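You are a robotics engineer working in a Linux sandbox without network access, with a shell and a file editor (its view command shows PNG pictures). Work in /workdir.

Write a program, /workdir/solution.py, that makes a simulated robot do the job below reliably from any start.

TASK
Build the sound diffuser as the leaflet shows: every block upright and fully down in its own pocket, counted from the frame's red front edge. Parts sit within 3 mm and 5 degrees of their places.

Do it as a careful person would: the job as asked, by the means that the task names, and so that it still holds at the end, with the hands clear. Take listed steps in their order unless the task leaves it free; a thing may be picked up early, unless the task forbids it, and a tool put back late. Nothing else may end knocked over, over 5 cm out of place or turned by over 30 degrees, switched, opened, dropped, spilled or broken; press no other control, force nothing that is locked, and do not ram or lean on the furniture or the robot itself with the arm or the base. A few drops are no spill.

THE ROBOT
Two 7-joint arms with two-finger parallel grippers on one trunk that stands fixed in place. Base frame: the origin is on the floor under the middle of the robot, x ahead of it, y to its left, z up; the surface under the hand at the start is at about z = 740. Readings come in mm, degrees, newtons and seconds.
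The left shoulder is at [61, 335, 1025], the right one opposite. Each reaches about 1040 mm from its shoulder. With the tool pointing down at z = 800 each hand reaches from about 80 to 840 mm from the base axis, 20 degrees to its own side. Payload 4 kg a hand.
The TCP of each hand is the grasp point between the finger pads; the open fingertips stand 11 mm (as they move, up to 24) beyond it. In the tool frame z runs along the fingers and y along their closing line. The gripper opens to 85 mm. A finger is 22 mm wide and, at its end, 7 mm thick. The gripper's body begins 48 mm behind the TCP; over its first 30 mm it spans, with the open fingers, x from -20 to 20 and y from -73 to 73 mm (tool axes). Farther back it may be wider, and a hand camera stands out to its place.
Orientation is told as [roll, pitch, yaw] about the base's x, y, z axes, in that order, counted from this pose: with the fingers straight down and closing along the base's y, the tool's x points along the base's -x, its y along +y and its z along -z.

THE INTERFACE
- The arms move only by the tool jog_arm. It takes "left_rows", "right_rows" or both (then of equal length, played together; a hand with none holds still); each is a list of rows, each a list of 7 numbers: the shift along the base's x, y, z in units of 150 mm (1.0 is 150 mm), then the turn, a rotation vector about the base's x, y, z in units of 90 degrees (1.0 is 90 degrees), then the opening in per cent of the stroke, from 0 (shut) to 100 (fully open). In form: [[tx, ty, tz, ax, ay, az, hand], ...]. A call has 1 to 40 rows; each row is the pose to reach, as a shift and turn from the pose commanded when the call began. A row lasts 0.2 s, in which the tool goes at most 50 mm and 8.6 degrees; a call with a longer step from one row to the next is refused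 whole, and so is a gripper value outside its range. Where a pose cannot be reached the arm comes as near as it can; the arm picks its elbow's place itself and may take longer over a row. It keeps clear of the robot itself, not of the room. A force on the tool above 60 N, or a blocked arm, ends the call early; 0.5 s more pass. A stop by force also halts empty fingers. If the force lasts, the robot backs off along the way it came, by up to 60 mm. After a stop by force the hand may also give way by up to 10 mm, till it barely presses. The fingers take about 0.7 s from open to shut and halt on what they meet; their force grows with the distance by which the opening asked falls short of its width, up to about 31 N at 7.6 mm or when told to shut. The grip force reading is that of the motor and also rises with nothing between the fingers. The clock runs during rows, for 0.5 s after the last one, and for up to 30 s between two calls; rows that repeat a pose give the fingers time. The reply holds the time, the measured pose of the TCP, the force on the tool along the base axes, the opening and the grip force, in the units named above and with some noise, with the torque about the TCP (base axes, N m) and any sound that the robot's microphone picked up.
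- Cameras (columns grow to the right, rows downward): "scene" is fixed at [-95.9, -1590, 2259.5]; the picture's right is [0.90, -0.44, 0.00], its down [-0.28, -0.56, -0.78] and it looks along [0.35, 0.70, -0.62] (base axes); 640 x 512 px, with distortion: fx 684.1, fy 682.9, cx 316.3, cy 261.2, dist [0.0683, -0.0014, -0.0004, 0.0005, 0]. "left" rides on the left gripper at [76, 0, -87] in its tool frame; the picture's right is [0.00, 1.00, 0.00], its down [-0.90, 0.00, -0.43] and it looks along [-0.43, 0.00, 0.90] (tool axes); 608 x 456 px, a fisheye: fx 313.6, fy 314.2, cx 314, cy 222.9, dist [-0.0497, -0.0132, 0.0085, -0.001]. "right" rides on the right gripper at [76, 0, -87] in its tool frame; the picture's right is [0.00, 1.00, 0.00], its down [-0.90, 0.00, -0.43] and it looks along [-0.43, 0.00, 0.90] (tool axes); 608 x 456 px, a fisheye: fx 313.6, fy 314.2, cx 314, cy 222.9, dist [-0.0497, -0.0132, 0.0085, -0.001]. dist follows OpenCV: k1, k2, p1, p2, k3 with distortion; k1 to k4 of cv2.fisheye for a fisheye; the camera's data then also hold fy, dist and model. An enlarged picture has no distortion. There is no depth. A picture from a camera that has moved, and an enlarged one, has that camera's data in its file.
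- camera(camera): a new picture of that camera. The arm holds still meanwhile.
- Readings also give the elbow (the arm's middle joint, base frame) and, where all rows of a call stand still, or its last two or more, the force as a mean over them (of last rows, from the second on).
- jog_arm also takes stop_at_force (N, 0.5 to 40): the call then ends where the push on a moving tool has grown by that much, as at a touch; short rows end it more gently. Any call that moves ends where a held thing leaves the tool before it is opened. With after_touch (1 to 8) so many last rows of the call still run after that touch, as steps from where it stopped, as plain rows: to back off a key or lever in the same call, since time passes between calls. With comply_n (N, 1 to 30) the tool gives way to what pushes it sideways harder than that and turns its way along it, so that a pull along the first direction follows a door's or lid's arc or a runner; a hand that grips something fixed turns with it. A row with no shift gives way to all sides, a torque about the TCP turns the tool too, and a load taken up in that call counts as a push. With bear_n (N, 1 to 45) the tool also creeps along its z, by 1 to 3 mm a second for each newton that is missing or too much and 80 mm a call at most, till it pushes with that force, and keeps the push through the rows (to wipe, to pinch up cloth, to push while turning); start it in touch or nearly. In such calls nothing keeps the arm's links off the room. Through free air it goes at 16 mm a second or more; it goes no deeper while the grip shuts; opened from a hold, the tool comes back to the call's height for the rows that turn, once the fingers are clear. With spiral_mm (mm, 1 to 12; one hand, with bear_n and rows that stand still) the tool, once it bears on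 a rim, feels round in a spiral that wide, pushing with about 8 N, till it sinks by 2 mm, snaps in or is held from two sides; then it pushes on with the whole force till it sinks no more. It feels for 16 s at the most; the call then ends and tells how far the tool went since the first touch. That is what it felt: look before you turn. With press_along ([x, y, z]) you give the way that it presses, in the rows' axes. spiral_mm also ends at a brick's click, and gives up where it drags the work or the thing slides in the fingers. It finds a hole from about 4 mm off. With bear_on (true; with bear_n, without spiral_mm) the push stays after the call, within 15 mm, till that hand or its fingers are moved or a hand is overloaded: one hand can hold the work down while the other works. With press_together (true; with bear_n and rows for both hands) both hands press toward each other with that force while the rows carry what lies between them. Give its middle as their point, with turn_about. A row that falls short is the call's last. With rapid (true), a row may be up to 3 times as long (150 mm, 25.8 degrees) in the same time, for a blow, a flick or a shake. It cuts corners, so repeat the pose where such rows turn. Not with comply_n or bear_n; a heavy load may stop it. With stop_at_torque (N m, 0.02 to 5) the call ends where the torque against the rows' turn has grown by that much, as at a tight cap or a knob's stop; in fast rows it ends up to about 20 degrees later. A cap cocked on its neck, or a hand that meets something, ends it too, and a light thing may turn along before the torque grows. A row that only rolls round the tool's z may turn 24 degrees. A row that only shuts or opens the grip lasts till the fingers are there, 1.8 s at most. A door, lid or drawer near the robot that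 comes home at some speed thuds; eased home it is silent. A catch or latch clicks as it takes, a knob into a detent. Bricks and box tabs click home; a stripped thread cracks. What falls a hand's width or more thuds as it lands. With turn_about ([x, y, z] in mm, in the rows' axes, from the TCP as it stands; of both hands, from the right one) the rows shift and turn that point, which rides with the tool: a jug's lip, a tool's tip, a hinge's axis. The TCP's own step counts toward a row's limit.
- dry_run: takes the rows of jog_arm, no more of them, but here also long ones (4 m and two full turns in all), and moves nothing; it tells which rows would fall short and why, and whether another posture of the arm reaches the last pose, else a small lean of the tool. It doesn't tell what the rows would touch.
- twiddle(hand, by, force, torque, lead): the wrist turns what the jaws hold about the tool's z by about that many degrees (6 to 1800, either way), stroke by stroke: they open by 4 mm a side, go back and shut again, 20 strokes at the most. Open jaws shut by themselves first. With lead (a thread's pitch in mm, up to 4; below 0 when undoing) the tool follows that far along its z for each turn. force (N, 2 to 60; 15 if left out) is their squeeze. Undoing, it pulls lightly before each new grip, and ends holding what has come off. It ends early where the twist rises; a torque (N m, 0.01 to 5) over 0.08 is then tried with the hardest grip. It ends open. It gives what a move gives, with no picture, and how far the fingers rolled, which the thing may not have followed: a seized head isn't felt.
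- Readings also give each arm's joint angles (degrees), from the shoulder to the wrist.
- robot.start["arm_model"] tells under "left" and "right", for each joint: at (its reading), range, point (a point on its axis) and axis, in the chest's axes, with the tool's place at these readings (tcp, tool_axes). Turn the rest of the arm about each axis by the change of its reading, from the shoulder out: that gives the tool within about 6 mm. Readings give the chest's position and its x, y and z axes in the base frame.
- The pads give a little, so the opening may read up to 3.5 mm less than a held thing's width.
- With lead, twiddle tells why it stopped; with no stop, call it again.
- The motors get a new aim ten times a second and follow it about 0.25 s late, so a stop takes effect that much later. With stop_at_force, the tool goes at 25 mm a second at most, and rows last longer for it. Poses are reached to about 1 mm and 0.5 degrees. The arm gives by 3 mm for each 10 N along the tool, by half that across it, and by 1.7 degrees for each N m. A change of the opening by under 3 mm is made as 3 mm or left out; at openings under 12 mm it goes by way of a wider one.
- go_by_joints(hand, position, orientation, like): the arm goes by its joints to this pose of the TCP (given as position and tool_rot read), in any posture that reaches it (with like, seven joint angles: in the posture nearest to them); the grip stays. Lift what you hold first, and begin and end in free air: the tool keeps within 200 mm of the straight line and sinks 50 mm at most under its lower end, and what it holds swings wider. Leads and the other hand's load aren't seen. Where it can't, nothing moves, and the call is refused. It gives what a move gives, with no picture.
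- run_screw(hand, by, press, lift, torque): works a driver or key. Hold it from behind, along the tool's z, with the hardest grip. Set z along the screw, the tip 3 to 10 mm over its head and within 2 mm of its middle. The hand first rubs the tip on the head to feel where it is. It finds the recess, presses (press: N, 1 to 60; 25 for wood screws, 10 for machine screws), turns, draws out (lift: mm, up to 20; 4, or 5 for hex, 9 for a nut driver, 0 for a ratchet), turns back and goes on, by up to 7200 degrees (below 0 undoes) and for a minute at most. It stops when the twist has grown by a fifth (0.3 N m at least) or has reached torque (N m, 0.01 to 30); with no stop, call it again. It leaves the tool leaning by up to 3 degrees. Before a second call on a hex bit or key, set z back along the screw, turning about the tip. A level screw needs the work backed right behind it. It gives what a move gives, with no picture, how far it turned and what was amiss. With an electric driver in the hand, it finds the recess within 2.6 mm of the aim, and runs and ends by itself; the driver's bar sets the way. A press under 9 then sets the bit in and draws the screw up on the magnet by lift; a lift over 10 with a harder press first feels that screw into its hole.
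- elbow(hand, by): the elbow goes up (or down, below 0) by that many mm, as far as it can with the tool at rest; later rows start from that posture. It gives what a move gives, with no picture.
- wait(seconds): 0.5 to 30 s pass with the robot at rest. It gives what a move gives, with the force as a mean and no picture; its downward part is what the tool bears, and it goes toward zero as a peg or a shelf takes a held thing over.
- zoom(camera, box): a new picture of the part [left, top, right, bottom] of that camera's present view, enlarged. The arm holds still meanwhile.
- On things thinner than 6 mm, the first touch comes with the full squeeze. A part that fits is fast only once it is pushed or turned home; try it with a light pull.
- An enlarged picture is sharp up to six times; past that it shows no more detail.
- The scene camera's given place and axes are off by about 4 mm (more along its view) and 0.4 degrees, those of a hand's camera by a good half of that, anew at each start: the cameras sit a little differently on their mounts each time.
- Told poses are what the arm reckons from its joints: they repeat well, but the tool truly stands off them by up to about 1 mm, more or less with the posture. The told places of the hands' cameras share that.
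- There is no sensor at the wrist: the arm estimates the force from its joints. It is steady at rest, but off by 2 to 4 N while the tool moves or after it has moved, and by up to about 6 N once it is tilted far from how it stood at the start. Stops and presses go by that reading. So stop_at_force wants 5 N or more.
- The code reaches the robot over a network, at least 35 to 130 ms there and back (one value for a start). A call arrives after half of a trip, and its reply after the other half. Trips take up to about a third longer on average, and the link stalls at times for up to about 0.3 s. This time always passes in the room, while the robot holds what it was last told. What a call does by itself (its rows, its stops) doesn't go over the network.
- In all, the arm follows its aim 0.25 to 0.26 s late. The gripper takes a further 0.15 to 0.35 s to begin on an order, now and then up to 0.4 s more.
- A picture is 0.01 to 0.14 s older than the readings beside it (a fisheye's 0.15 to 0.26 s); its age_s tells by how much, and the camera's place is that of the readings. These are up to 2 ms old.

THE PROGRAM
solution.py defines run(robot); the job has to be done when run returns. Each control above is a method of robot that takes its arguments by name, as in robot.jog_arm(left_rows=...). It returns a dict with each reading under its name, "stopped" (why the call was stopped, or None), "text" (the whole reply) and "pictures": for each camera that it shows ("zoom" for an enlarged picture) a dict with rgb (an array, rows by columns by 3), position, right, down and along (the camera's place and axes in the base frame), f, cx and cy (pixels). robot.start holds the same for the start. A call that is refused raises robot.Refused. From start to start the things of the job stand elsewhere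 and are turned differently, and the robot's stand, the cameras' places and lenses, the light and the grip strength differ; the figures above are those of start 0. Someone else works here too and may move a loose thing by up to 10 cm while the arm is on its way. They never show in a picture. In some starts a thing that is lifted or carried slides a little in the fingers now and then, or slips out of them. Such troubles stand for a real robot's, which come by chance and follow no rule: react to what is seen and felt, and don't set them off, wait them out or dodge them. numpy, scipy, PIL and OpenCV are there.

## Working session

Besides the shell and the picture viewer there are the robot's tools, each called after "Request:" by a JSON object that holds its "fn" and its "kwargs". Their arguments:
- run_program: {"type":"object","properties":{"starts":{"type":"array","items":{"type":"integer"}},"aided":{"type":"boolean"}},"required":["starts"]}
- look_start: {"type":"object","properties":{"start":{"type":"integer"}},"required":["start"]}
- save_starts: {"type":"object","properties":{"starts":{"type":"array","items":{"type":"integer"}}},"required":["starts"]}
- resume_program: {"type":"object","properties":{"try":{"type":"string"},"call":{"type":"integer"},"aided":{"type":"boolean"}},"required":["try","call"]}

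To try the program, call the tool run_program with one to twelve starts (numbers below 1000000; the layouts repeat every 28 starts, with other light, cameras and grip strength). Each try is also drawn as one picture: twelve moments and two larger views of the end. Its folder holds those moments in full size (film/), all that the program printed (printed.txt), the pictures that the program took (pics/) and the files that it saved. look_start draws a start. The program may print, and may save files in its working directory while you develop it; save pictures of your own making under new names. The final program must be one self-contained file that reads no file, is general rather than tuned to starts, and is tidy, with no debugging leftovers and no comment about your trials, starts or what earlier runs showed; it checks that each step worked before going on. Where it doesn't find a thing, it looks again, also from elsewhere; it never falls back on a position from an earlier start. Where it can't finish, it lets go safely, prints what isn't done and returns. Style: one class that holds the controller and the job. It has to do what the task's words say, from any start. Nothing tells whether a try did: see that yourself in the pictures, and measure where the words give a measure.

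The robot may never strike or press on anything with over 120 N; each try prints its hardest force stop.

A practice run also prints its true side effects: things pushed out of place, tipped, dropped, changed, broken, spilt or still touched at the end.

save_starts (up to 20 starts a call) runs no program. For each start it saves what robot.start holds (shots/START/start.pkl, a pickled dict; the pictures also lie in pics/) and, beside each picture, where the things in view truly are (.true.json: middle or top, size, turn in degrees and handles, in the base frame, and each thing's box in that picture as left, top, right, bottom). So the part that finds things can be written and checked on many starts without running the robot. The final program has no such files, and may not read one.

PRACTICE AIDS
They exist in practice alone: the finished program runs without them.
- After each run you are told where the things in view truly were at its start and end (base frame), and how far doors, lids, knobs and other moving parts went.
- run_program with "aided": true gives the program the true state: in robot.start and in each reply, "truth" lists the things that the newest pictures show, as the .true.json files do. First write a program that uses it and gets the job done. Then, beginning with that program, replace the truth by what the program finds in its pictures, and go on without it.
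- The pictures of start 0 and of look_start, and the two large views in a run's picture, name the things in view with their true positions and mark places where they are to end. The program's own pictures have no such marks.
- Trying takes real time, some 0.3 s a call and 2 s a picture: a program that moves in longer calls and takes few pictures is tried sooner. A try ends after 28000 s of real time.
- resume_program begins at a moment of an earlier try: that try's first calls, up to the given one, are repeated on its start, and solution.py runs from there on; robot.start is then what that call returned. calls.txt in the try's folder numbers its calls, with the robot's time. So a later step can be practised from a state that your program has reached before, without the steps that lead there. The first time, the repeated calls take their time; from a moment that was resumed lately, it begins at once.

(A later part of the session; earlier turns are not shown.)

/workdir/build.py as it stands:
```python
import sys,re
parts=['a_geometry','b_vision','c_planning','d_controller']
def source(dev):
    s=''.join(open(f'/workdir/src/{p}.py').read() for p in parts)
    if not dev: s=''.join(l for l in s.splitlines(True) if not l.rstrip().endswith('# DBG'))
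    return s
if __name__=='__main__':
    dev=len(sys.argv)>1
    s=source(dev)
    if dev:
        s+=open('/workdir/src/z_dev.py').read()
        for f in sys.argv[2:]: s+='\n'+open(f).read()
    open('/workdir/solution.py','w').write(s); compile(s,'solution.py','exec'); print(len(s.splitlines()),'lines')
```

```bash
cd /workdir && sed -n 360,700p src/d_controller.py
```

```text
            lifted = changed(tool, centre=np.array([*tool.centre[:2], top]))
            strains = {hand: self.strain(hand, tool) + self.strain(hand, lifted) for hand in HANDS}
            shut = hand_clearance(tool, SIDE, things) if min(strains.values()) < np.inf else 0
            for opening in openings if shut > 2 else ():
                room = min(shut, hand_clearance(tool, opening, things + [place]))
                for hand, strain in strains.items():
                    cost = strain + 6 / room if room > 2 else np.inf
                    if cost < (best[hand].cost if hand in best else np.inf):
                        best[hand] = SimpleNamespace(tool=tool, grip=grip, opening=opening, cost=cost)
                if room >= min(shut, 10):
                    break
        return best

    def ways(self, place, openings):
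        """The approaches to the end of a block at a place, by hand and lean."""
        return {(hand, lean): way for lean in LEANS
                for hand, way in self.approaches(place, grip_on(place.kind, lean), openings).items()}

    def transfer(self, block, picks, puts, cell=None):
        """The cheapest move that takes a block and puts it down with the same hand and grip, or None."""
        moves = [SimpleNamespace(block=block, hand=hand, pick=pick, put=puts[hand, lean], cell=cell, spot=None,
                                 cost=pick.cost + puts[hand, lean].cost + ((lean - 18) / 22) ** 2)
                 for (hand, lean), pick in picks.items() if (hand, lean) in puts]
        return min(moves, key=lambda move: move.cost, default=None)

    def spare_spots(self, kind, axes=np.eye(3)):
        """Free places on the table for a block, the handiest first."""
        things = self.things()
        for spot in sorted(table_grid(SPARE_AREA, 40).reshape(-1, 3), key=lambda spot: np.linalg.norm(spot - HANDY)):
            block = laid_flat(block_at(kind, spot, axes))
            if clearance(skin(block, 20), things) > 35:
                yield block

    def detour(self, block, picks, pockets):
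        """A move of a block to a free place from which it can go on to one of the pockets, or None."""
        for spot in itertools.islice(self.spare_spots(block.kind), 25 if picks and any(pockets) else 0):
            ways = self.ways(spot, PICK_OPENINGS[:1])
            move = self.transfer(block, picks, ways)
            if move and any(self.transfer(spot, ways, puts) for puts in pockets):
                return changed(move, spot=spot)
        return None

    def salvage(self, block):
        """A move that takes a block in any pose with any grip, to put it on a free place; or None."""
        best = None
        for grip, cost in sorted(rough_grips(block), key=lambda pair: pair[1]):
            if best and best.cost < cost + 1:
                break
            for hand, pick in self.approaches(block, grip, ROUGH_OPENINGS).items():
                if not best or cost + pick.cost < best.cost:
                    best = SimpleNamespace(block=block, hand=hand, pick=pick, put=None, cell=None, spot=None,
                                           cost=cost + pick.cost)
        return best

    def make_room(self, place):
        """A move that takes away a block which stands close to a place and about as high or higher; or None."""
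        near = [other for other in self.loose + self.seated_blocks()
                if 0 < apart(other, place)[0] < 120 and top_of(other) > top_of(place) - 15]
        near.sort(key=lambda other: np.linalg.norm((other.centre - place.centre)[:2]) - top_of(other) / 2)
        return next(filter(None, map(self.salvage, near)), None)

    def moves(self, kind):
        """What can be done next for a step, the best first; an entry is None where that can't be done."""
        for block in self.loose:
            if not on_table(block):
                yield self.salvage(block) or self.make_room(block)
        blocks = [block for block in self.loose if block.kind == kind and on_table(block)]
        if not blocks:
            return
        cells = self.empty_cells(kind)
        places = [seated(kind, cell, self.frame) for cell in cells]
        picks = [self.ways(block, PICK_OPENINGS) for block in blocks]
        pockets = [{} if overlapping(place, self.loose) else self.ways(place, [RELEASE]) for place in places]
        table = [[self.transfer(block, ways, puts, cell) for cell, puts in zip(cells, pockets)]
                 for block, ways in zip(blocks, picks)]
        pairs = zip(*linear_sum_assignment([[move.cost if move else 100 for move in row] for row in table]))
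        yield from sorted(filter(None, (table[i][j] for i, j in pairs)),
                          key=lambda move: move.cost + 3 * (move.hand != self.hand))
        for block, ways in zip(blocks, picks):
            yield self.detour(block, ways, pockets)
        for block in blocks if any(pockets) else ():
            yield self.salvage(block) or self.make_room(block)
        for place in places:
            yield self.make_room(place)

    def rehearse(self, move):
        """Asks the robot whether the arm can follow a move, and notes the pose that it can't reach."""
        top, path = self.ceiling() + HEIGHTS[move.block.kind], [self.aim[self.hand]]
        for tool in (way.tool for way in (move.pick, move.put) if way):
            lifted = changed(tool, centre=np.array([*tool.centre[:2], top]))
            path += [*line(path[-1], lifted, 150)[::-3][::-1], tool, lifted]
            reply = self.robot.dry_run(**self.rows(path[1:]))
            if "row" in str(reply.get(f"{self.hand} hand would fall short")):
                dbg("rehearse", reply["text"][:200], tool.centre, bearing(tool.axes[:, 0]))  # DBG
                self.unreachable.append((self.hand, tool))
                return False
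        return True

    # ------------------------------------------------------------ picking up

    def pick(self, move):
        """Looks at the move's block and its neighbours, grips it and lifts it; tells whether it is held."""
        block, self.opening[self.hand] = move.block, move.pick.opening
        if not self.travel(move.pick.tool):
            self.unreachable.append((self.hand, move.pick.tool))
            return False
        view = self.look()
        was = block.centre  # DBG
        near = [other for other in self.loose if apart(other, block)[0] < 200]
        if not all([self.track(other, [view], closely=other is block) for other in near]):
            return False
        way = self.approaches(block, move.pick.grip, PICK_OPENINGS if move.put else ROUGH_OPENINGS).get(self.hand)
        dbg("  look", block.centre - was, way and way.opening)  # DBG
        if not way or not np.less(apart(way.tool, move.pick.tool), (25, 15)).all():
            return False

        self.opening[self.hand] = way.opening
        if self.move(self.above(way.tool)) and self.feel(way.tool) < 3 and self.play([way.tool] * 2):
            self.set_fingers(0.0)
            self.held = self.gripped(block, roughly=not move.put)
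            if not self.held:
                self.set_fingers(way.opening)
        else:
            self.unreachable.append((self.hand, way.tool))
        self.forget(block)
        self.rise()
        return bool(self.held)

    def gripped(self, block, roughly):
        """The block's pose in the fingers that have just shut on it; None if they don't hold it as meant."""
        expected = squeezed(relative(block, self.tool()))
        dbg("  width", self.width())  # DBG
        if roughly:
            return expected if SIDE - 8 < self.width() < 1.5 * SIDE else None
        if not SIDE - 4 < self.width() < SIDE + 1.5:
            return None
        view = changed(self.look(GRIP_ZOOM), cover=[])
        block = fit_held(carried(expected, self.tool()), view, self.things(but=block), (3, 1, 0))
        held = relative(block, self.tool())
        dbg("  grip", relative(held, expected).centre, block.support, block.visible)  # DBG
        return held if block.support > 0.4 and apart(held, expected)[0] < 5 else None

    def watch_slide(self, view):
        """Measures how far the held block has slid down in the fingers."""
        expected, = self.held_block()
        block = fit_held(expected, view, self.things(), (0.3, 0.3, 3))
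        dbg("  slide", relative(block, expected).centre, block.support, block.visible)  # DBG
        if block.support > 0.6:
            self.held = shifted(self.held, self.held.axes[:, 2] * relative(block, expected).centre[2])

    # ------------------------------------------------------------ putting down

    def hover(self, place):
        """Takes the held block to just short of a place, so that the camera sees it; returns the view, or None."""
        way = self.approaches(place, relative(ORIGIN, self.held), [RELEASE]).get(self.hand)
        if not way:
            return None
        if not self.travel(shifted(way.tool, -45 * level(bearing(way.tool.axes[:, 0])))):
            self.unreachable.append((self.hand, way.tool))
            return None
        return self.look()

    def tool_for(self, place):
        """The tool pose that brings the held block to a place by the least turn."""
        return carried(relative(ORIGIN, self.held), nearest_alike(place, self.held_block()[0].axes))

    def release(self):
        self.held = None
        self.set_fingers(max(RELEASE, self.width() + 12))

    def set_down(self, spot=None):
        """Puts the held block on a free place of the table, upright if the grip allows."""
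        stances = (np.eye(3), turned([0, 90, 0]), turned([90, 0, 0]))
        spots = [other for axes in stances for other in itertools.islice(self.spare_spots(self.held.kind, axes), 15)]
        for spot in filter(None, [spot] + spots):
            view = self.ways(spot, PICK_OPENINGS[:1]) and self.hover(spot)
            patch = changed(grown(spot, 12), half=(np.abs(spot.axes) @ spot.half + 12) * [1, 1, 0.01],
                            centre=np.array([*spot.centre[:2], TABLE]), axes=np.eye(3))
            if not view or not colour_share(patch, "table", [view], self.things() + self.held_block()) > 0.6:
                continue
            goal = self.tool_for(spot)
            if self.move(self.above(goal)) and self.feel(shifted(goal, -3 * UP)) < 18:
                dbg("  set down", spot.centre, tilt_of(spot), self.tool().centre[2] - goal.centre[2])  # DBG
                self.release()
                self.loose.append(spot)
                self.rise()
                self.track(spot, [self.look()], closely=True)
                return
        raise RuntimeError("no free place was reached to put a block down")

    def line_up(self, place, offset):
        """Brings the held block's foot over the pocket, allowing for how the tool truly stands."""
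        self.move(shifted(self.tool_for(place), offset), step=10)
        for share in (1.0, 0.7):
            block = nearest_alike(self.held_block()[0], place.axes)
            miss = (place.centre + offset - block.centre + block.axes[:, 2] * block.half[2]) * [1, 1, 0]
            if np.abs(miss).max() < 0.6:
                break
            self.move(shifted(self.aim[self.hand], share * miss * (np.abs(miss) > 0.5)))

    def look_closely(self):
        """From close over the frame, measures it finely; returns the view, or None if it isn't where it was."""
        view = self.look(POCKET_ZOOM)
        frame = fit_frame(self.frame, self.filled, [view], self.loose + self.held_block(),
                          spread=(1, 1, 0.7, 0, 0, 0.2), reaches=(3, 2, 1.5))
        dbg("  low", relative(frame, self.frame).centre, apart(frame, self.frame)[1], frame.support, frame.visible)  # DBG
        if frame.support < 0.3 and frame.visible > 40:
            return None
        self.frame = frame
        return view

    def insert(self, cell):
        """From just over the rim, measures, aims and lowers the held block; tells whether it went home."""
        for along, aside in NUDGES:
            view = self.look_closely()
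            if not view:
                break
            self.watch_slide(view)
            place, heading = seated(self.held.kind, cell, self.frame), bearing(self.tool().axes[:, 0])
            self.line_up(place, along * level(heading) + aside * level(heading + 90) + UP * OVER_RIM)
            over = self.aim[self.hand]
            self.feel(shifted(over, -UP * (OVER_RIM + 1)), step=2)
            gap = bottom_of(self.held_block()[0]) - bottom_of(place)
            dbg("  insert", along, aside, "gap", gap, self.reading[f"{self.hand}_ft_force"])  # DBG
            if gap < 3.5:
                return True
            self.move(over, step=10)
        return False

    def reach_rim(self, cell):
        """Carries the held block to just over its pocket, wherever the frame now stands; tells whether it got there."""
        for _ in range(4):
            before = self.frame
            view = self.hover(seated(self.held.kind, cell, self.frame))
            if not view:
                continue
            self.watch_slide(view)
            if not self.locate_frame([view]):
                self.travel(shifted(self.aim[self.hand], [-80, 0, 50]))
                self.locate_frame([view, self.look()])
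                continue
            dbg("  hover", relative(self.frame, before).centre, apart(self.frame, before)[1])  # DBG
            goal = self.tool_for(seated(self.held.kind, cell, self.frame))
            if apart(self.frame, before)[0] > 15 or hand_clearance(goal, SIDE, self.things()) < 0.5:
                continue
            over = shifted(goal, UP * OVER_RIM)
            if self.move(self.above(goal)) and self.feel(over) < 3 and self.play([over] * 2):
                return True
        return False

    def place(self, cell):
        """Seats the held block in its pocket; where that fails, it goes back on the table and the frame is looked over."""
        kind = self.held.kind
        self.inspected.discard(kind)
        if not (self.reach_rim(cell) and self.insert(cell)):
            self.set_down()
            self.review(self.survey_round(self.frame.centre), area_round(self.frame.centre, 300))
            return
        self.release()
        self.filled[cell], self.last_seen = kind, self.tool().centre
        view = self.look_closely()
        if not view or not self.sits_in(cell, [view]):
            dbg("not seated", cell)  # DBG
            del self.filled[cell]
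        self.rise()

    # ------------------------------------------------------------ the job

    def carry_out(self, move):
        dbg(int(self.reading["clock"]), move.block.kind, move.block.centre, "->", move.cell or move.spot and move.spot.centre, move.hand, round(np.degrees(np.arcsin(move.pick.tool.axes[2, 0]))), round(np.degrees(np.arcsin(move.pick.tool.axes[2, 1]))), round(bearing(move.pick.tool.axes[:, 0])), move.put and round(bearing(move.put.tool.axes[:, 0])), move.cost)  # DBG
        self.use(move.hand)
        if not self.rehearse(move):
            return
        if hasattr(move.block, "cell"):
            del self.filled[vars(move.block).pop("cell")]
            self.loose.append(move.block)
        with suppress(Dropped):
            if self.pick(move):
                if move.cell:
                    self.place(move.cell)
                else:
                    self.set_down(move.spot)

    def inspect(self, kind):
        """At the end of a step, looks at the frame from two sides for blocks that are not home."""
        x, y = self.frame.centre[:2]
        views = []
        for aside in (-70, 70):
            self.travel(pose([x - 70, y + aside, 940], attitude(0, 35)))
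            views.append(self.look(FRAME_ZOOM))
        if self.locate_frame(views):
            for cell in list(self.filled):
                home = self.sits_in(cell, views)
                if home is False or home is None and self.plan[cell] == kind:
                    dbg("unseated", cell)  # DBG
                    self.last_seen = seated(self.filled.pop(cell), cell, self.frame).centre
        self.inspected.add(kind)

    def build(self):
        """Takes the leaflet's steps in their order; one at which nothing can be done is left after three fresh looks."""
        self.prepare()
        chances = dict.fromkeys(HEIGHTS, 3)
        for _ in range(MOVES):
            self.search()
            steps = [kind for kind in HEIGHTS if chances[kind] and (self.empty_cells(kind) or kind not in self.inspected)]
            if not steps:
                return
            if not self.empty_cells(steps[0]):
                self.inspect(steps[0])
            elif move := next(filter(None, self.moves(steps[0])), None):
                self.carry_out(move)
            else:
                dbg("no move", steps[0])  # DBG
                chances[steps[0]] -= 1
                self.unreachable.clear()
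                self.review(self.survey_table(chances[steps[0]]), TABLE_AREA)

    def leave(self):
        """Lets go of what is held, low over the table if no place is found for it, and takes the hands away."""
        with suppress(Dropped):
            if self.held:
                with suppress(RuntimeError):
                    self.set_down()
            if self.held:
                self.feel(shifted(self.aim[self.hand], UP * (TABLE - bottom_of(self.held_block()[0]))))
                self.release()
        self.park()

    def run(self):
        try:
            self.build()
        except (RuntimeError, self.robot.Refused) as reason:
            print(f"Stopped: {reason}.")
            dbg(traceback.format_exc())  # DBG
        self.leave()
        empty = [f"column {column + 1}, row {row + 1}" for column, row in CELLS if (column, row) not in self.filled]
        print(f"Not done: no block is seated in {'; '.join(empty)}." if empty else "All blocks are seated.")


def run(robot):
    DiffuserBuilder(robot).run()
```

```bash
cd /workdir && python3 build.py dev && cat dev.py
```

```text
1614 lines
import sys,pickle,traceback,time,os,glob
sys.path.insert(0,'/workdir')
import build,mont
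exec(build.source(True))
np.set_printoptions(suppress=True,precision=2,linewidth=200)
def dbg(*a): print(*[round(float(x),2) if isinstance(x,(float,np.floating)) else x for x in a])
def load(run,upto=10**9):
    f=open(glob.glob(f'/workdir/runs/{run}*/log.pkl')[0],'rb'); L=[]
    while len(L)<=upto:
        try: L.append(pickle.load(f))
        except EOFError: break
    return L
def dec(r):
    r=dict(r)
    if r.get('pictures'): r['pictures']={k:{**p,'rgb':cv2.imdecode(p['rgb'],1)} for k,p in r['pictures'].items()}
    return r
def reading(L,n):
    while 'left_position' not in L[n][2]: n-=1
    return L[n][2]
def tool_at(L,n,h):
    r=reading(L,n); return pose(r[h+'_position'],Rotation.from_euler('xyz',r[h+'_tool_rot'],degrees=True).as_matrix()@TOOL_AT_ZERO)
def V(L,n,mounts=None):
    name,kw,r=L[n]; h=kw['camera']; r=dec(r); st=dec(L[0][2])
    tool=tool_at(L,n,h)
    v=make_view(r['pictures']['zoom' if name=='zoom' else h],white_balance(st['pictures'][h]),[carried(b,tool) for b in finger_boxes(reading(L,n)[h+'_opening'])])
    v.hand=h; v.tool=tool; v.truth=r.get('truth')
    if mounts: v.camera=carried(mounts[h],v.told)
    return v
PAL={'cream':(255,255,150),'orange':(255,120,0),'teal':(0,220,200),'brown':(150,0,200),'red':(255,0,0),'table':(40,60,140)}
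def paint(v):
    o=sum(v.colours[k][...,None]*np.array(c) for k,c in PAL.items())+np.maximum(v.colours['wood']-v.colours['cream'],0)[...,None]*np.array([90,130,30])
    return np.clip(o,0,255).astype(np.uint8)
def bright(v,g=0.7): return np.ascontiguousarray((np.clip(v.rgb/255,0,1)**g*255).astype(np.uint8))
def draw(im,v,parts,blockers=(),reach=1.5,s=1):
    t=trace(v,parts,reach,list(blockers))
    for row,p in zip(t,project(v,t[:,:3])):
        ok=row[8]*(abs(row[6])<2*row[7])
        cv2.circle(im,(int(round(p[0]*s)),int(round(p[1]*s))),2,(0,255,0) if ok>.5 else (255,255,0) if row[8]>.5 else (255,0,255),-1)
    return im
def true_block(t):
    k=t['name'].split()[0]; return block_at(k,t['centre'],turned(UP*t['yaw']))
class Diverged(BaseException): pass
class Replay:
    class Refused(Exception): pass
    def __init__(s,L,n=0): s.L=L; s.n=n; s.start=dec(L[0][2])
    def __getattr__(s,name):
        def call(**kw):
            s.n+=1
            if s.n>=len(s.L) or s.L[s.n][0]!=name: raise Diverged(s.n,name)
            r=s.L[s.n][2]
            if 'refused' in r: raise s.Refused(r['refused'])
            if name in('camera','zoom'): print(f'[{s.n}]',end='')
            return dec(r)
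        return call
import re
def mounts_of(run):
    t=open(glob.glob(f'/workdir/runs/{run}*/debug.txt')[0]).read(); m={}
    for h,a,b in re.findall(r'mount (\w+) \[([^\]]*)\] \[([^\]]*)\]',t): m[h]=pose(np.array(a.split(),float),turned(np.array(b.split(),float)))
    return m
PLAN={(c,3-r):{'o':'orange','b':'brown','c':'cream','t':'teal'}[k] for r,row in enumerate(['obcto','tcbob','ctobc','botct']) for c,k in enumerate(row)}
def wire(im,v,b,col=(0,255,0),s=1):
    C=corners(b)
    for i in range(8):
        for k in (1,2,4):
            if i&k==0:
                p=project(v,C[i]+np.linspace(0,1,5)[:,None]*(C[i|k]-C[i]))
                cv2.polylines(im,[np.int32((p+.5)*s*16)],False,col,1,cv2.LINE_AA,4)
    return im
```

Request:
{"fn": "run_program", "kwargs": {"starts": [1,4,5,6], "aided": true}}

```text
start 1: the program ran to its end; ended at 901 s after 618 calls; force stops 0; side effects: none; picture: runs/010_start1/film.png
truly, at the start (base frame, mm): diffuser frame middle [725.0, -142.0, 755.0], turned 167.0 degrees; cream diffuser block middle [566.0, 114.0, 757.0], turned -127.0 degrees; cream diffuser block middle [515.0, -582.0, 757.0], turned 78.0 degrees; cream diffuser block middle [488.0, 235.0, 757.0], turned -167.0 degrees; cream diffuser block middle [618.0, -429.0, 757.0], turned -84.0 degrees; orange diffuser block middle [533.0, -430.0, 768.0], turned -70.0 degrees; orange diffuser block middle [489.0, -248.0, 768.0], turned -119.0 degrees; cream diffuser block middle [457.0, 53.0, 757.0], turned -114.0 degrees; orange diffuser block middle [506.0, -11.0, 768.0], turned -86.0 degrees; orange diffuser block middle [608.0, -326.0, 768.0], turned -94.0 degrees; teal diffuser block middle [717.0, 109.0, 779.0], turned -91.0 degrees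; teal diffuser block middle [657.0, 36.0, 779.0], turned -95.0 degrees; orange diffuser block middle [691.0, -353.0, 768.0], turned -75.0 degrees; teal diffuser block middle [673.0, 179.0, 779.0], turned -96.0 degrees; teal diffuser block middle [733.0, -564.0, 779.0], turned -93.0 degrees; teal diffuser block middle [748.0, -455.0, 779.0], turned -128.0 degrees
truly, at the end (base frame, mm): diffuser frame middle [725.0, -142.0, 755.0], turned 168.0 degrees; cream diffuser block middle [638.0, -107.0, 775.0], turned 168.0 degrees; cream diffuser block middle [709.0, -217.0, 775.0], turned 78.0 degrees; cream diffuser block middle [818.0, -147.0, 775.0], turned 167.0 degrees; cream diffuser block middle [763.0, -181.0, 775.0], turned -103.0 degrees; orange diffuser block middle [618.0, -197.0, 786.0], turned -102.0 degrees; orange diffuser block middle [674.0, -161.0, 786.0], turned -102.0 degrees; cream diffuser block middle [693.0, -71.0, 775.0], turned -102.0 degrees; orange diffuser block middle [729.0, -127.0, 786.0], turned -103.0 degrees; orange diffuser block middle [783.0, -92.0, 786.0], turned -103.0 degrees; teal diffuser block middle [648.0, -62.0, 797.0], turned -102.0 degrees; teal diffuser block middle [773.0, -137.0, 797.0], turned -102.0 degrees; orange diffuser block middle [798.0, -237.0, 786.0], turned -103.0 degrees; teal diffuser block middle [738.0, -82.0, 797.0], turned -102.0 degrees; teal diffuser block middle [808.0, -192.0, 797.0], turned -102.0 degrees; teal diffuser block middle [663.0, -207.0, 797.0], turned -102.0 degrees
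^^^^^^^^^^^^^^^^^^^^^^^^^
  File "solution.py", line 975, in <genexpr>
    if not all(self.play(part) for part in parts):
               ~~~~~~~~~^^^^^^
  File "solution.py", line 968, in play
    return self.note(self.robot.jog_arm(**self.rows(path), **options), path[-1])
                     ~~~~~~~~~~~~~~~~~~^^^^^^^^^^^^^^^^^^^^^^^^^^^^^^
  File "solution.py", line 1605, in call
    if r.get("clock", 0) > LIMIT or _COUNT["search"] > SEARCHES: raise SystemError("dev limit")
                                                                 ^^^^^^^^^^^^^^^^^^^^^^^^^^^^^^
SystemError: dev limit

clock 895.7 real 706

start 4: the program ran to its end; ended at 951 s after 673 calls; force stops 0; side effects: none; picture: runs/010_start4/film.png
truly, at the start (base frame, mm): diffuser frame middle [647.0, 47.0, 755.0], turned -97.0 degrees; cream diffuser block middle [540.0, 291.0, 757.0], turned -97.0 degrees; cream diffuser block middle [576.0, -378.0, 757.0], turned -90.0 degrees; cream diffuser block middle [618.0, 477.0, 757.0], turned -146.0 degrees; cream diffuser block middle [460.0, -142.0, 757.0], turned -61.0 degrees; orange diffuser block middle [496.0, -283.0, 768.0], turned -69.0 degrees; orange diffuser block middle [530.0, -133.0, 768.0], turned -62.0 degrees; cream diffuser block middle [454.0, 328.0, 757.0], turned -77.0 degrees; orange diffuser block middle [506.0, 231.0, 768.0], turned -85.0 degrees; orange diffuser block middle [665.0, -148.0, 768.0], turned -86.0 degrees; teal diffuser block middle [663.0, 311.0, 779.0], turned -104.0 degrees; teal diffuser block middle [625.0, 222.0, 779.0], turned -76.0 degrees; orange diffuser block middle [609.0, -217.0, 768.0], turned -88.0 degrees; teal diffuser block middle [624.0, 399.0, 779.0],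 turned -86.0 degrees; teal diffuser block middle [677.0, -371.0, 779.0], turned -113.0 degrees; teal diffuser block middle [621.0, -299.0, 779.0], turned -67.0 degrees
truly, at the end (base frame, mm): diffuser frame middle [647.0, 47.0, 755.0], turned -97.0 degrees; cream diffuser block middle [580.0, 8.0, 775.0], turned 173.0 degrees; cream diffuser block middle [620.0, -42.0, 775.0], turned -97.0 degrees; cream diffuser block middle [682.0, 90.0, 775.0], turned -97.0 degrees; cream diffuser block middle [722.0, 39.0, 775.0], turned -7.0 degrees; orange diffuser block middle [733.0, 130.0, 786.0], turned -6.0 degrees; orange diffuser block middle [630.0, 49.0, 786.0], turned -7.0 degrees; orange diffuser block middle [591.0, 100.0, 786.0], turned -97.0 degrees; orange diffuser block middle [711.0, -53.0, 786.0], turned -97.0 degrees; teal diffuser block middle [717.0, -7.0, 797.0], turned -96.0 degrees; teal diffuser block middle [636.0, 94.0, 797.0], turned -96.0 degrees; orange diffuser block middle [671.0, -2.0, 786.0], turned -97.0 degrees; teal diffuser block middle [688.0, 135.0, 797.0], turned -97.0 degrees; teal diffuser block middle [575.0, -37.0, 797.0], turned -97.0 degrees; teal diffuser block middle [586.0, 55.0, 797.0], turned -97.0 degrees; brown diffuser block middle [596.0, 145.0, 808.0], turned -96.0 degrees
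Stopped: no free place was reached to put a block down.
Not done: no block is seated in column 2, row 4.
clock 951.2 real 796

start 5: the program ran to its end; ended at 834 s after 579 calls; force stops 0; side effects: none; picture: runs/010_start5/film.png
truly, at the start (base frame, mm): diffuser frame middle [728.0, 5.0, 755.0], turned -179.0 degrees; cream diffuser block middle [578.0, 288.0, 757.0], turned 86.0 degrees; cream diffuser block middle [559.0, -401.0, 757.0], turned -100.0 degrees; cream diffuser block middle [617.0, 524.0, 757.0], turned -69.0 degrees; cream diffuser block middle [527.0, -228.0, 757.0], turned -75.0 degrees; orange diffuser block middle [611.0, -281.0, 768.0], turned -59.0 degrees; orange diffuser block middle [540.0, -66.0, 768.0], turned -104.0 degrees; cream diffuser block middle [582.0, 349.0, 757.0], turned -79.0 degrees; orange diffuser block middle [551.0, 212.0, 768.0], turned -64.0 degrees; orange diffuser block middle [610.0, -152.0, 768.0], turned -103.0 degrees; teal diffuser block middle [758.0, 271.0, 779.0], turned -96.0 degrees; teal diffuser block middle [676.0, 160.0, 779.0], turned -89.0 degrees; orange diffuser block middle [543.0, -135.0, 768.0], turned -120.0 degrees; teal diffuser block middle [667.0, 318.0, 779.0], turned -105.0 degrees; teal diffuser block middle [773.0, -302.0, 779.0], turned -112.0 degrees; teal diffuser block middle [704.0, -304.0, 779.0], turned -15.0 degrees
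truly, at the end (base frame, mm): diffuser frame middle [728.0, 5.0, 755.0], turned -179.0 degrees; cream diffuser block middle [774.0, -24.0, 775.0], turned 2.0 degrees; cream diffuser block middle [819.0, 24.0, 775.0], turned 1.0 degrees; cream diffuser block middle [680.0, 67.0, 775.0], turned -89.0 degrees; cream diffuser block middle [730.0, -70.0, 775.0], turned -88.0 degrees; orange diffuser block middle [638.0, -73.0, 786.0], turned -88.0 degrees; orange diffuser block middle [772.0, 69.0, 786.0], turned -89.0 degrees; cream diffuser block middle [636.0, 19.0, 775.0], turned 2.0 degrees; orange diffuser block middle [822.0, -69.0, 786.0], turned -88.0 degrees; orange diffuser block middle [683.0, -25.0, 786.0], turned -88.0 degrees; teal diffuser block middle [758.0, 271.0, 779.0], turned -96.0 degrees; teal diffuser block middle [635.0, 65.0, 797.0], turned -88.0 degrees; orange diffuser block middle [728.0, 21.0, 786.0], turned -89.0 degrees; teal diffuser block middle [726.0, 68.0, 797.0], turned -88.0 degrees; teal diffuser block middle [774.0, 23.0, 797.0], turned -88.0 degrees; teal diffuser block middle [415.0, 39.0, 779.0], turned 90.0 degrees
^^^^^^^^^^^^^^^^^^^^^^^^^
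  File "solution.py", line 975, in <genexpr>
    if not all(self.play(part) for part in parts):
               ~~~~~~~~~^^^^^^
  File "solution.py", line 968, in play
    return self.note(self.robot.jog_arm(**self.rows(path), **options), path[-1])
                     ~~~~~~~~~~~~~~~~~~^^^^^^^^^^^^^^^^^^^^^^^^^^^^^^
  File "solution.py", line 1605, in call
    if r.get("clock", 0) > LIMIT or _COUNT["search"] > SEARCHES: raise SystemError("dev limit")
                                                                 ^^^^^^^^^^^^^^^^^^^^^^^^^^^^^^
SystemError: dev limit

clock 828.9 real 664

start 6: the program ran to its end; ended at 1302 s after 875 calls; force stops 0; side effects: none; picture: runs/010_start6/film.png
truly, at the start (base frame, mm): diffuser frame middle [699.0, -107.0, 755.0], turned -77.0 degrees; cream diffuser block middle [551.0, 134.0, 757.0], turned -111.0 degrees; cream diffuser block middle [532.0, -537.0, 757.0], turned -88.0 degrees; cream diffuser block middle [503.0, 237.0, 757.0], turned -147.0 degrees; cream diffuser block middle [569.0, -332.0, 757.0], turned -100.0 degrees; orange diffuser block middle [478.0, -430.0, 768.0], turned -115.0 degrees; orange diffuser block middle [506.0, -230.0, 768.0], turned -91.0 degrees; cream diffuser block middle [584.0, 285.0, 757.0], turned -108.0 degrees; orange diffuser block middle [498.0, -36.0, 768.0], turned -105.0 degrees; orange diffuser block middle [688.0, -294.0, 768.0], turned -86.0 degrees; teal diffuser block middle [752.0, 186.0, 779.0], turned -74.0 degrees; teal diffuser block middle [659.0, 107.0, 779.0], turned -93.0 degrees; orange diffuser block middle [663.0, -406.0, 768.0], turned -169.0 degrees; teal diffuser block middle [684.0, 211.0, 779.0], turned -98.0 degrees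; teal diffuser block middle [665.0, -501.0, 779.0], turned -118.0 degrees; teal diffuser block middle [751.0, -465.0, 779.0], turned -58.0 degrees
truly, at the end (base frame, mm): diffuser frame middle [700.0, -109.0, 755.0], turned -77.0 degrees; cream diffuser block middle [720.0, -58.0, 775.0], turned -167.0 degrees; cream diffuser block middle [705.0, -203.0, 775.0], turned -77.0 degrees; cream diffuser block middle [775.0, -92.0, 775.0], turned -167.0 degrees; cream diffuser block middle [650.0, -167.0, 775.0], turned -77.0 degrees; orange diffuser block middle [630.0, -78.0, 786.0], turned -77.0 degrees; orange diffuser block middle [754.0, -2.0, 786.0], turned -77.0 degrees; cream diffuser block middle [664.0, -22.0, 775.0], turned -77.0 degrees; orange diffuser block middle [684.0, -112.0, 786.0], turned -167.0 degrees; orange diffuser block middle [795.0, -182.0, 786.0], turned -77.0 degrees; teal diffuser block middle [640.0, -123.0, 797.0], turned -167.0 degrees; teal diffuser block middle [784.0, -137.0, 797.0], turned -77.0 degrees; orange diffuser block middle [740.0, -147.0, 786.0], turned -167.0 degrees; teal diffuser block middle [709.0, -13.0, 797.0], turned -77.0 degrees; teal diffuser block middle [675.0, -68.0, 797.0], turned -78.0 degrees; teal diffuser block middle [660.0, -212.0, 797.0], turned -78.0 degrees
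line(start, goal, step), stop_at_force=TOUCH) and apart(self.tool(), start)[1] < 1.5:
           ~~~~~~~~~^^^^^^^^^^^^^^^^^^^^^^^^^^^^^^^^^^^^^^^^^^^^^^
  File "solution.py", line 968, in play
    return self.note(self.robot.jog_arm(**self.rows(path), **options), path[-1])
                     ~~~~~~~~~~~~~~~~~~^^^^^^^^^^^^^^^^^^^^^^^^^^^^^^
  File "solution.py", line 1605, in call
    if r.get("clock", 0) > LIMIT or _COUNT["search"] > SEARCHES: raise SystemError("dev limit")
                                                                 ^^^^^^^^^^^^^^^^^^^^^^^^^^^^^^
SystemError: dev limit

clock 1299.9 real 1005
```

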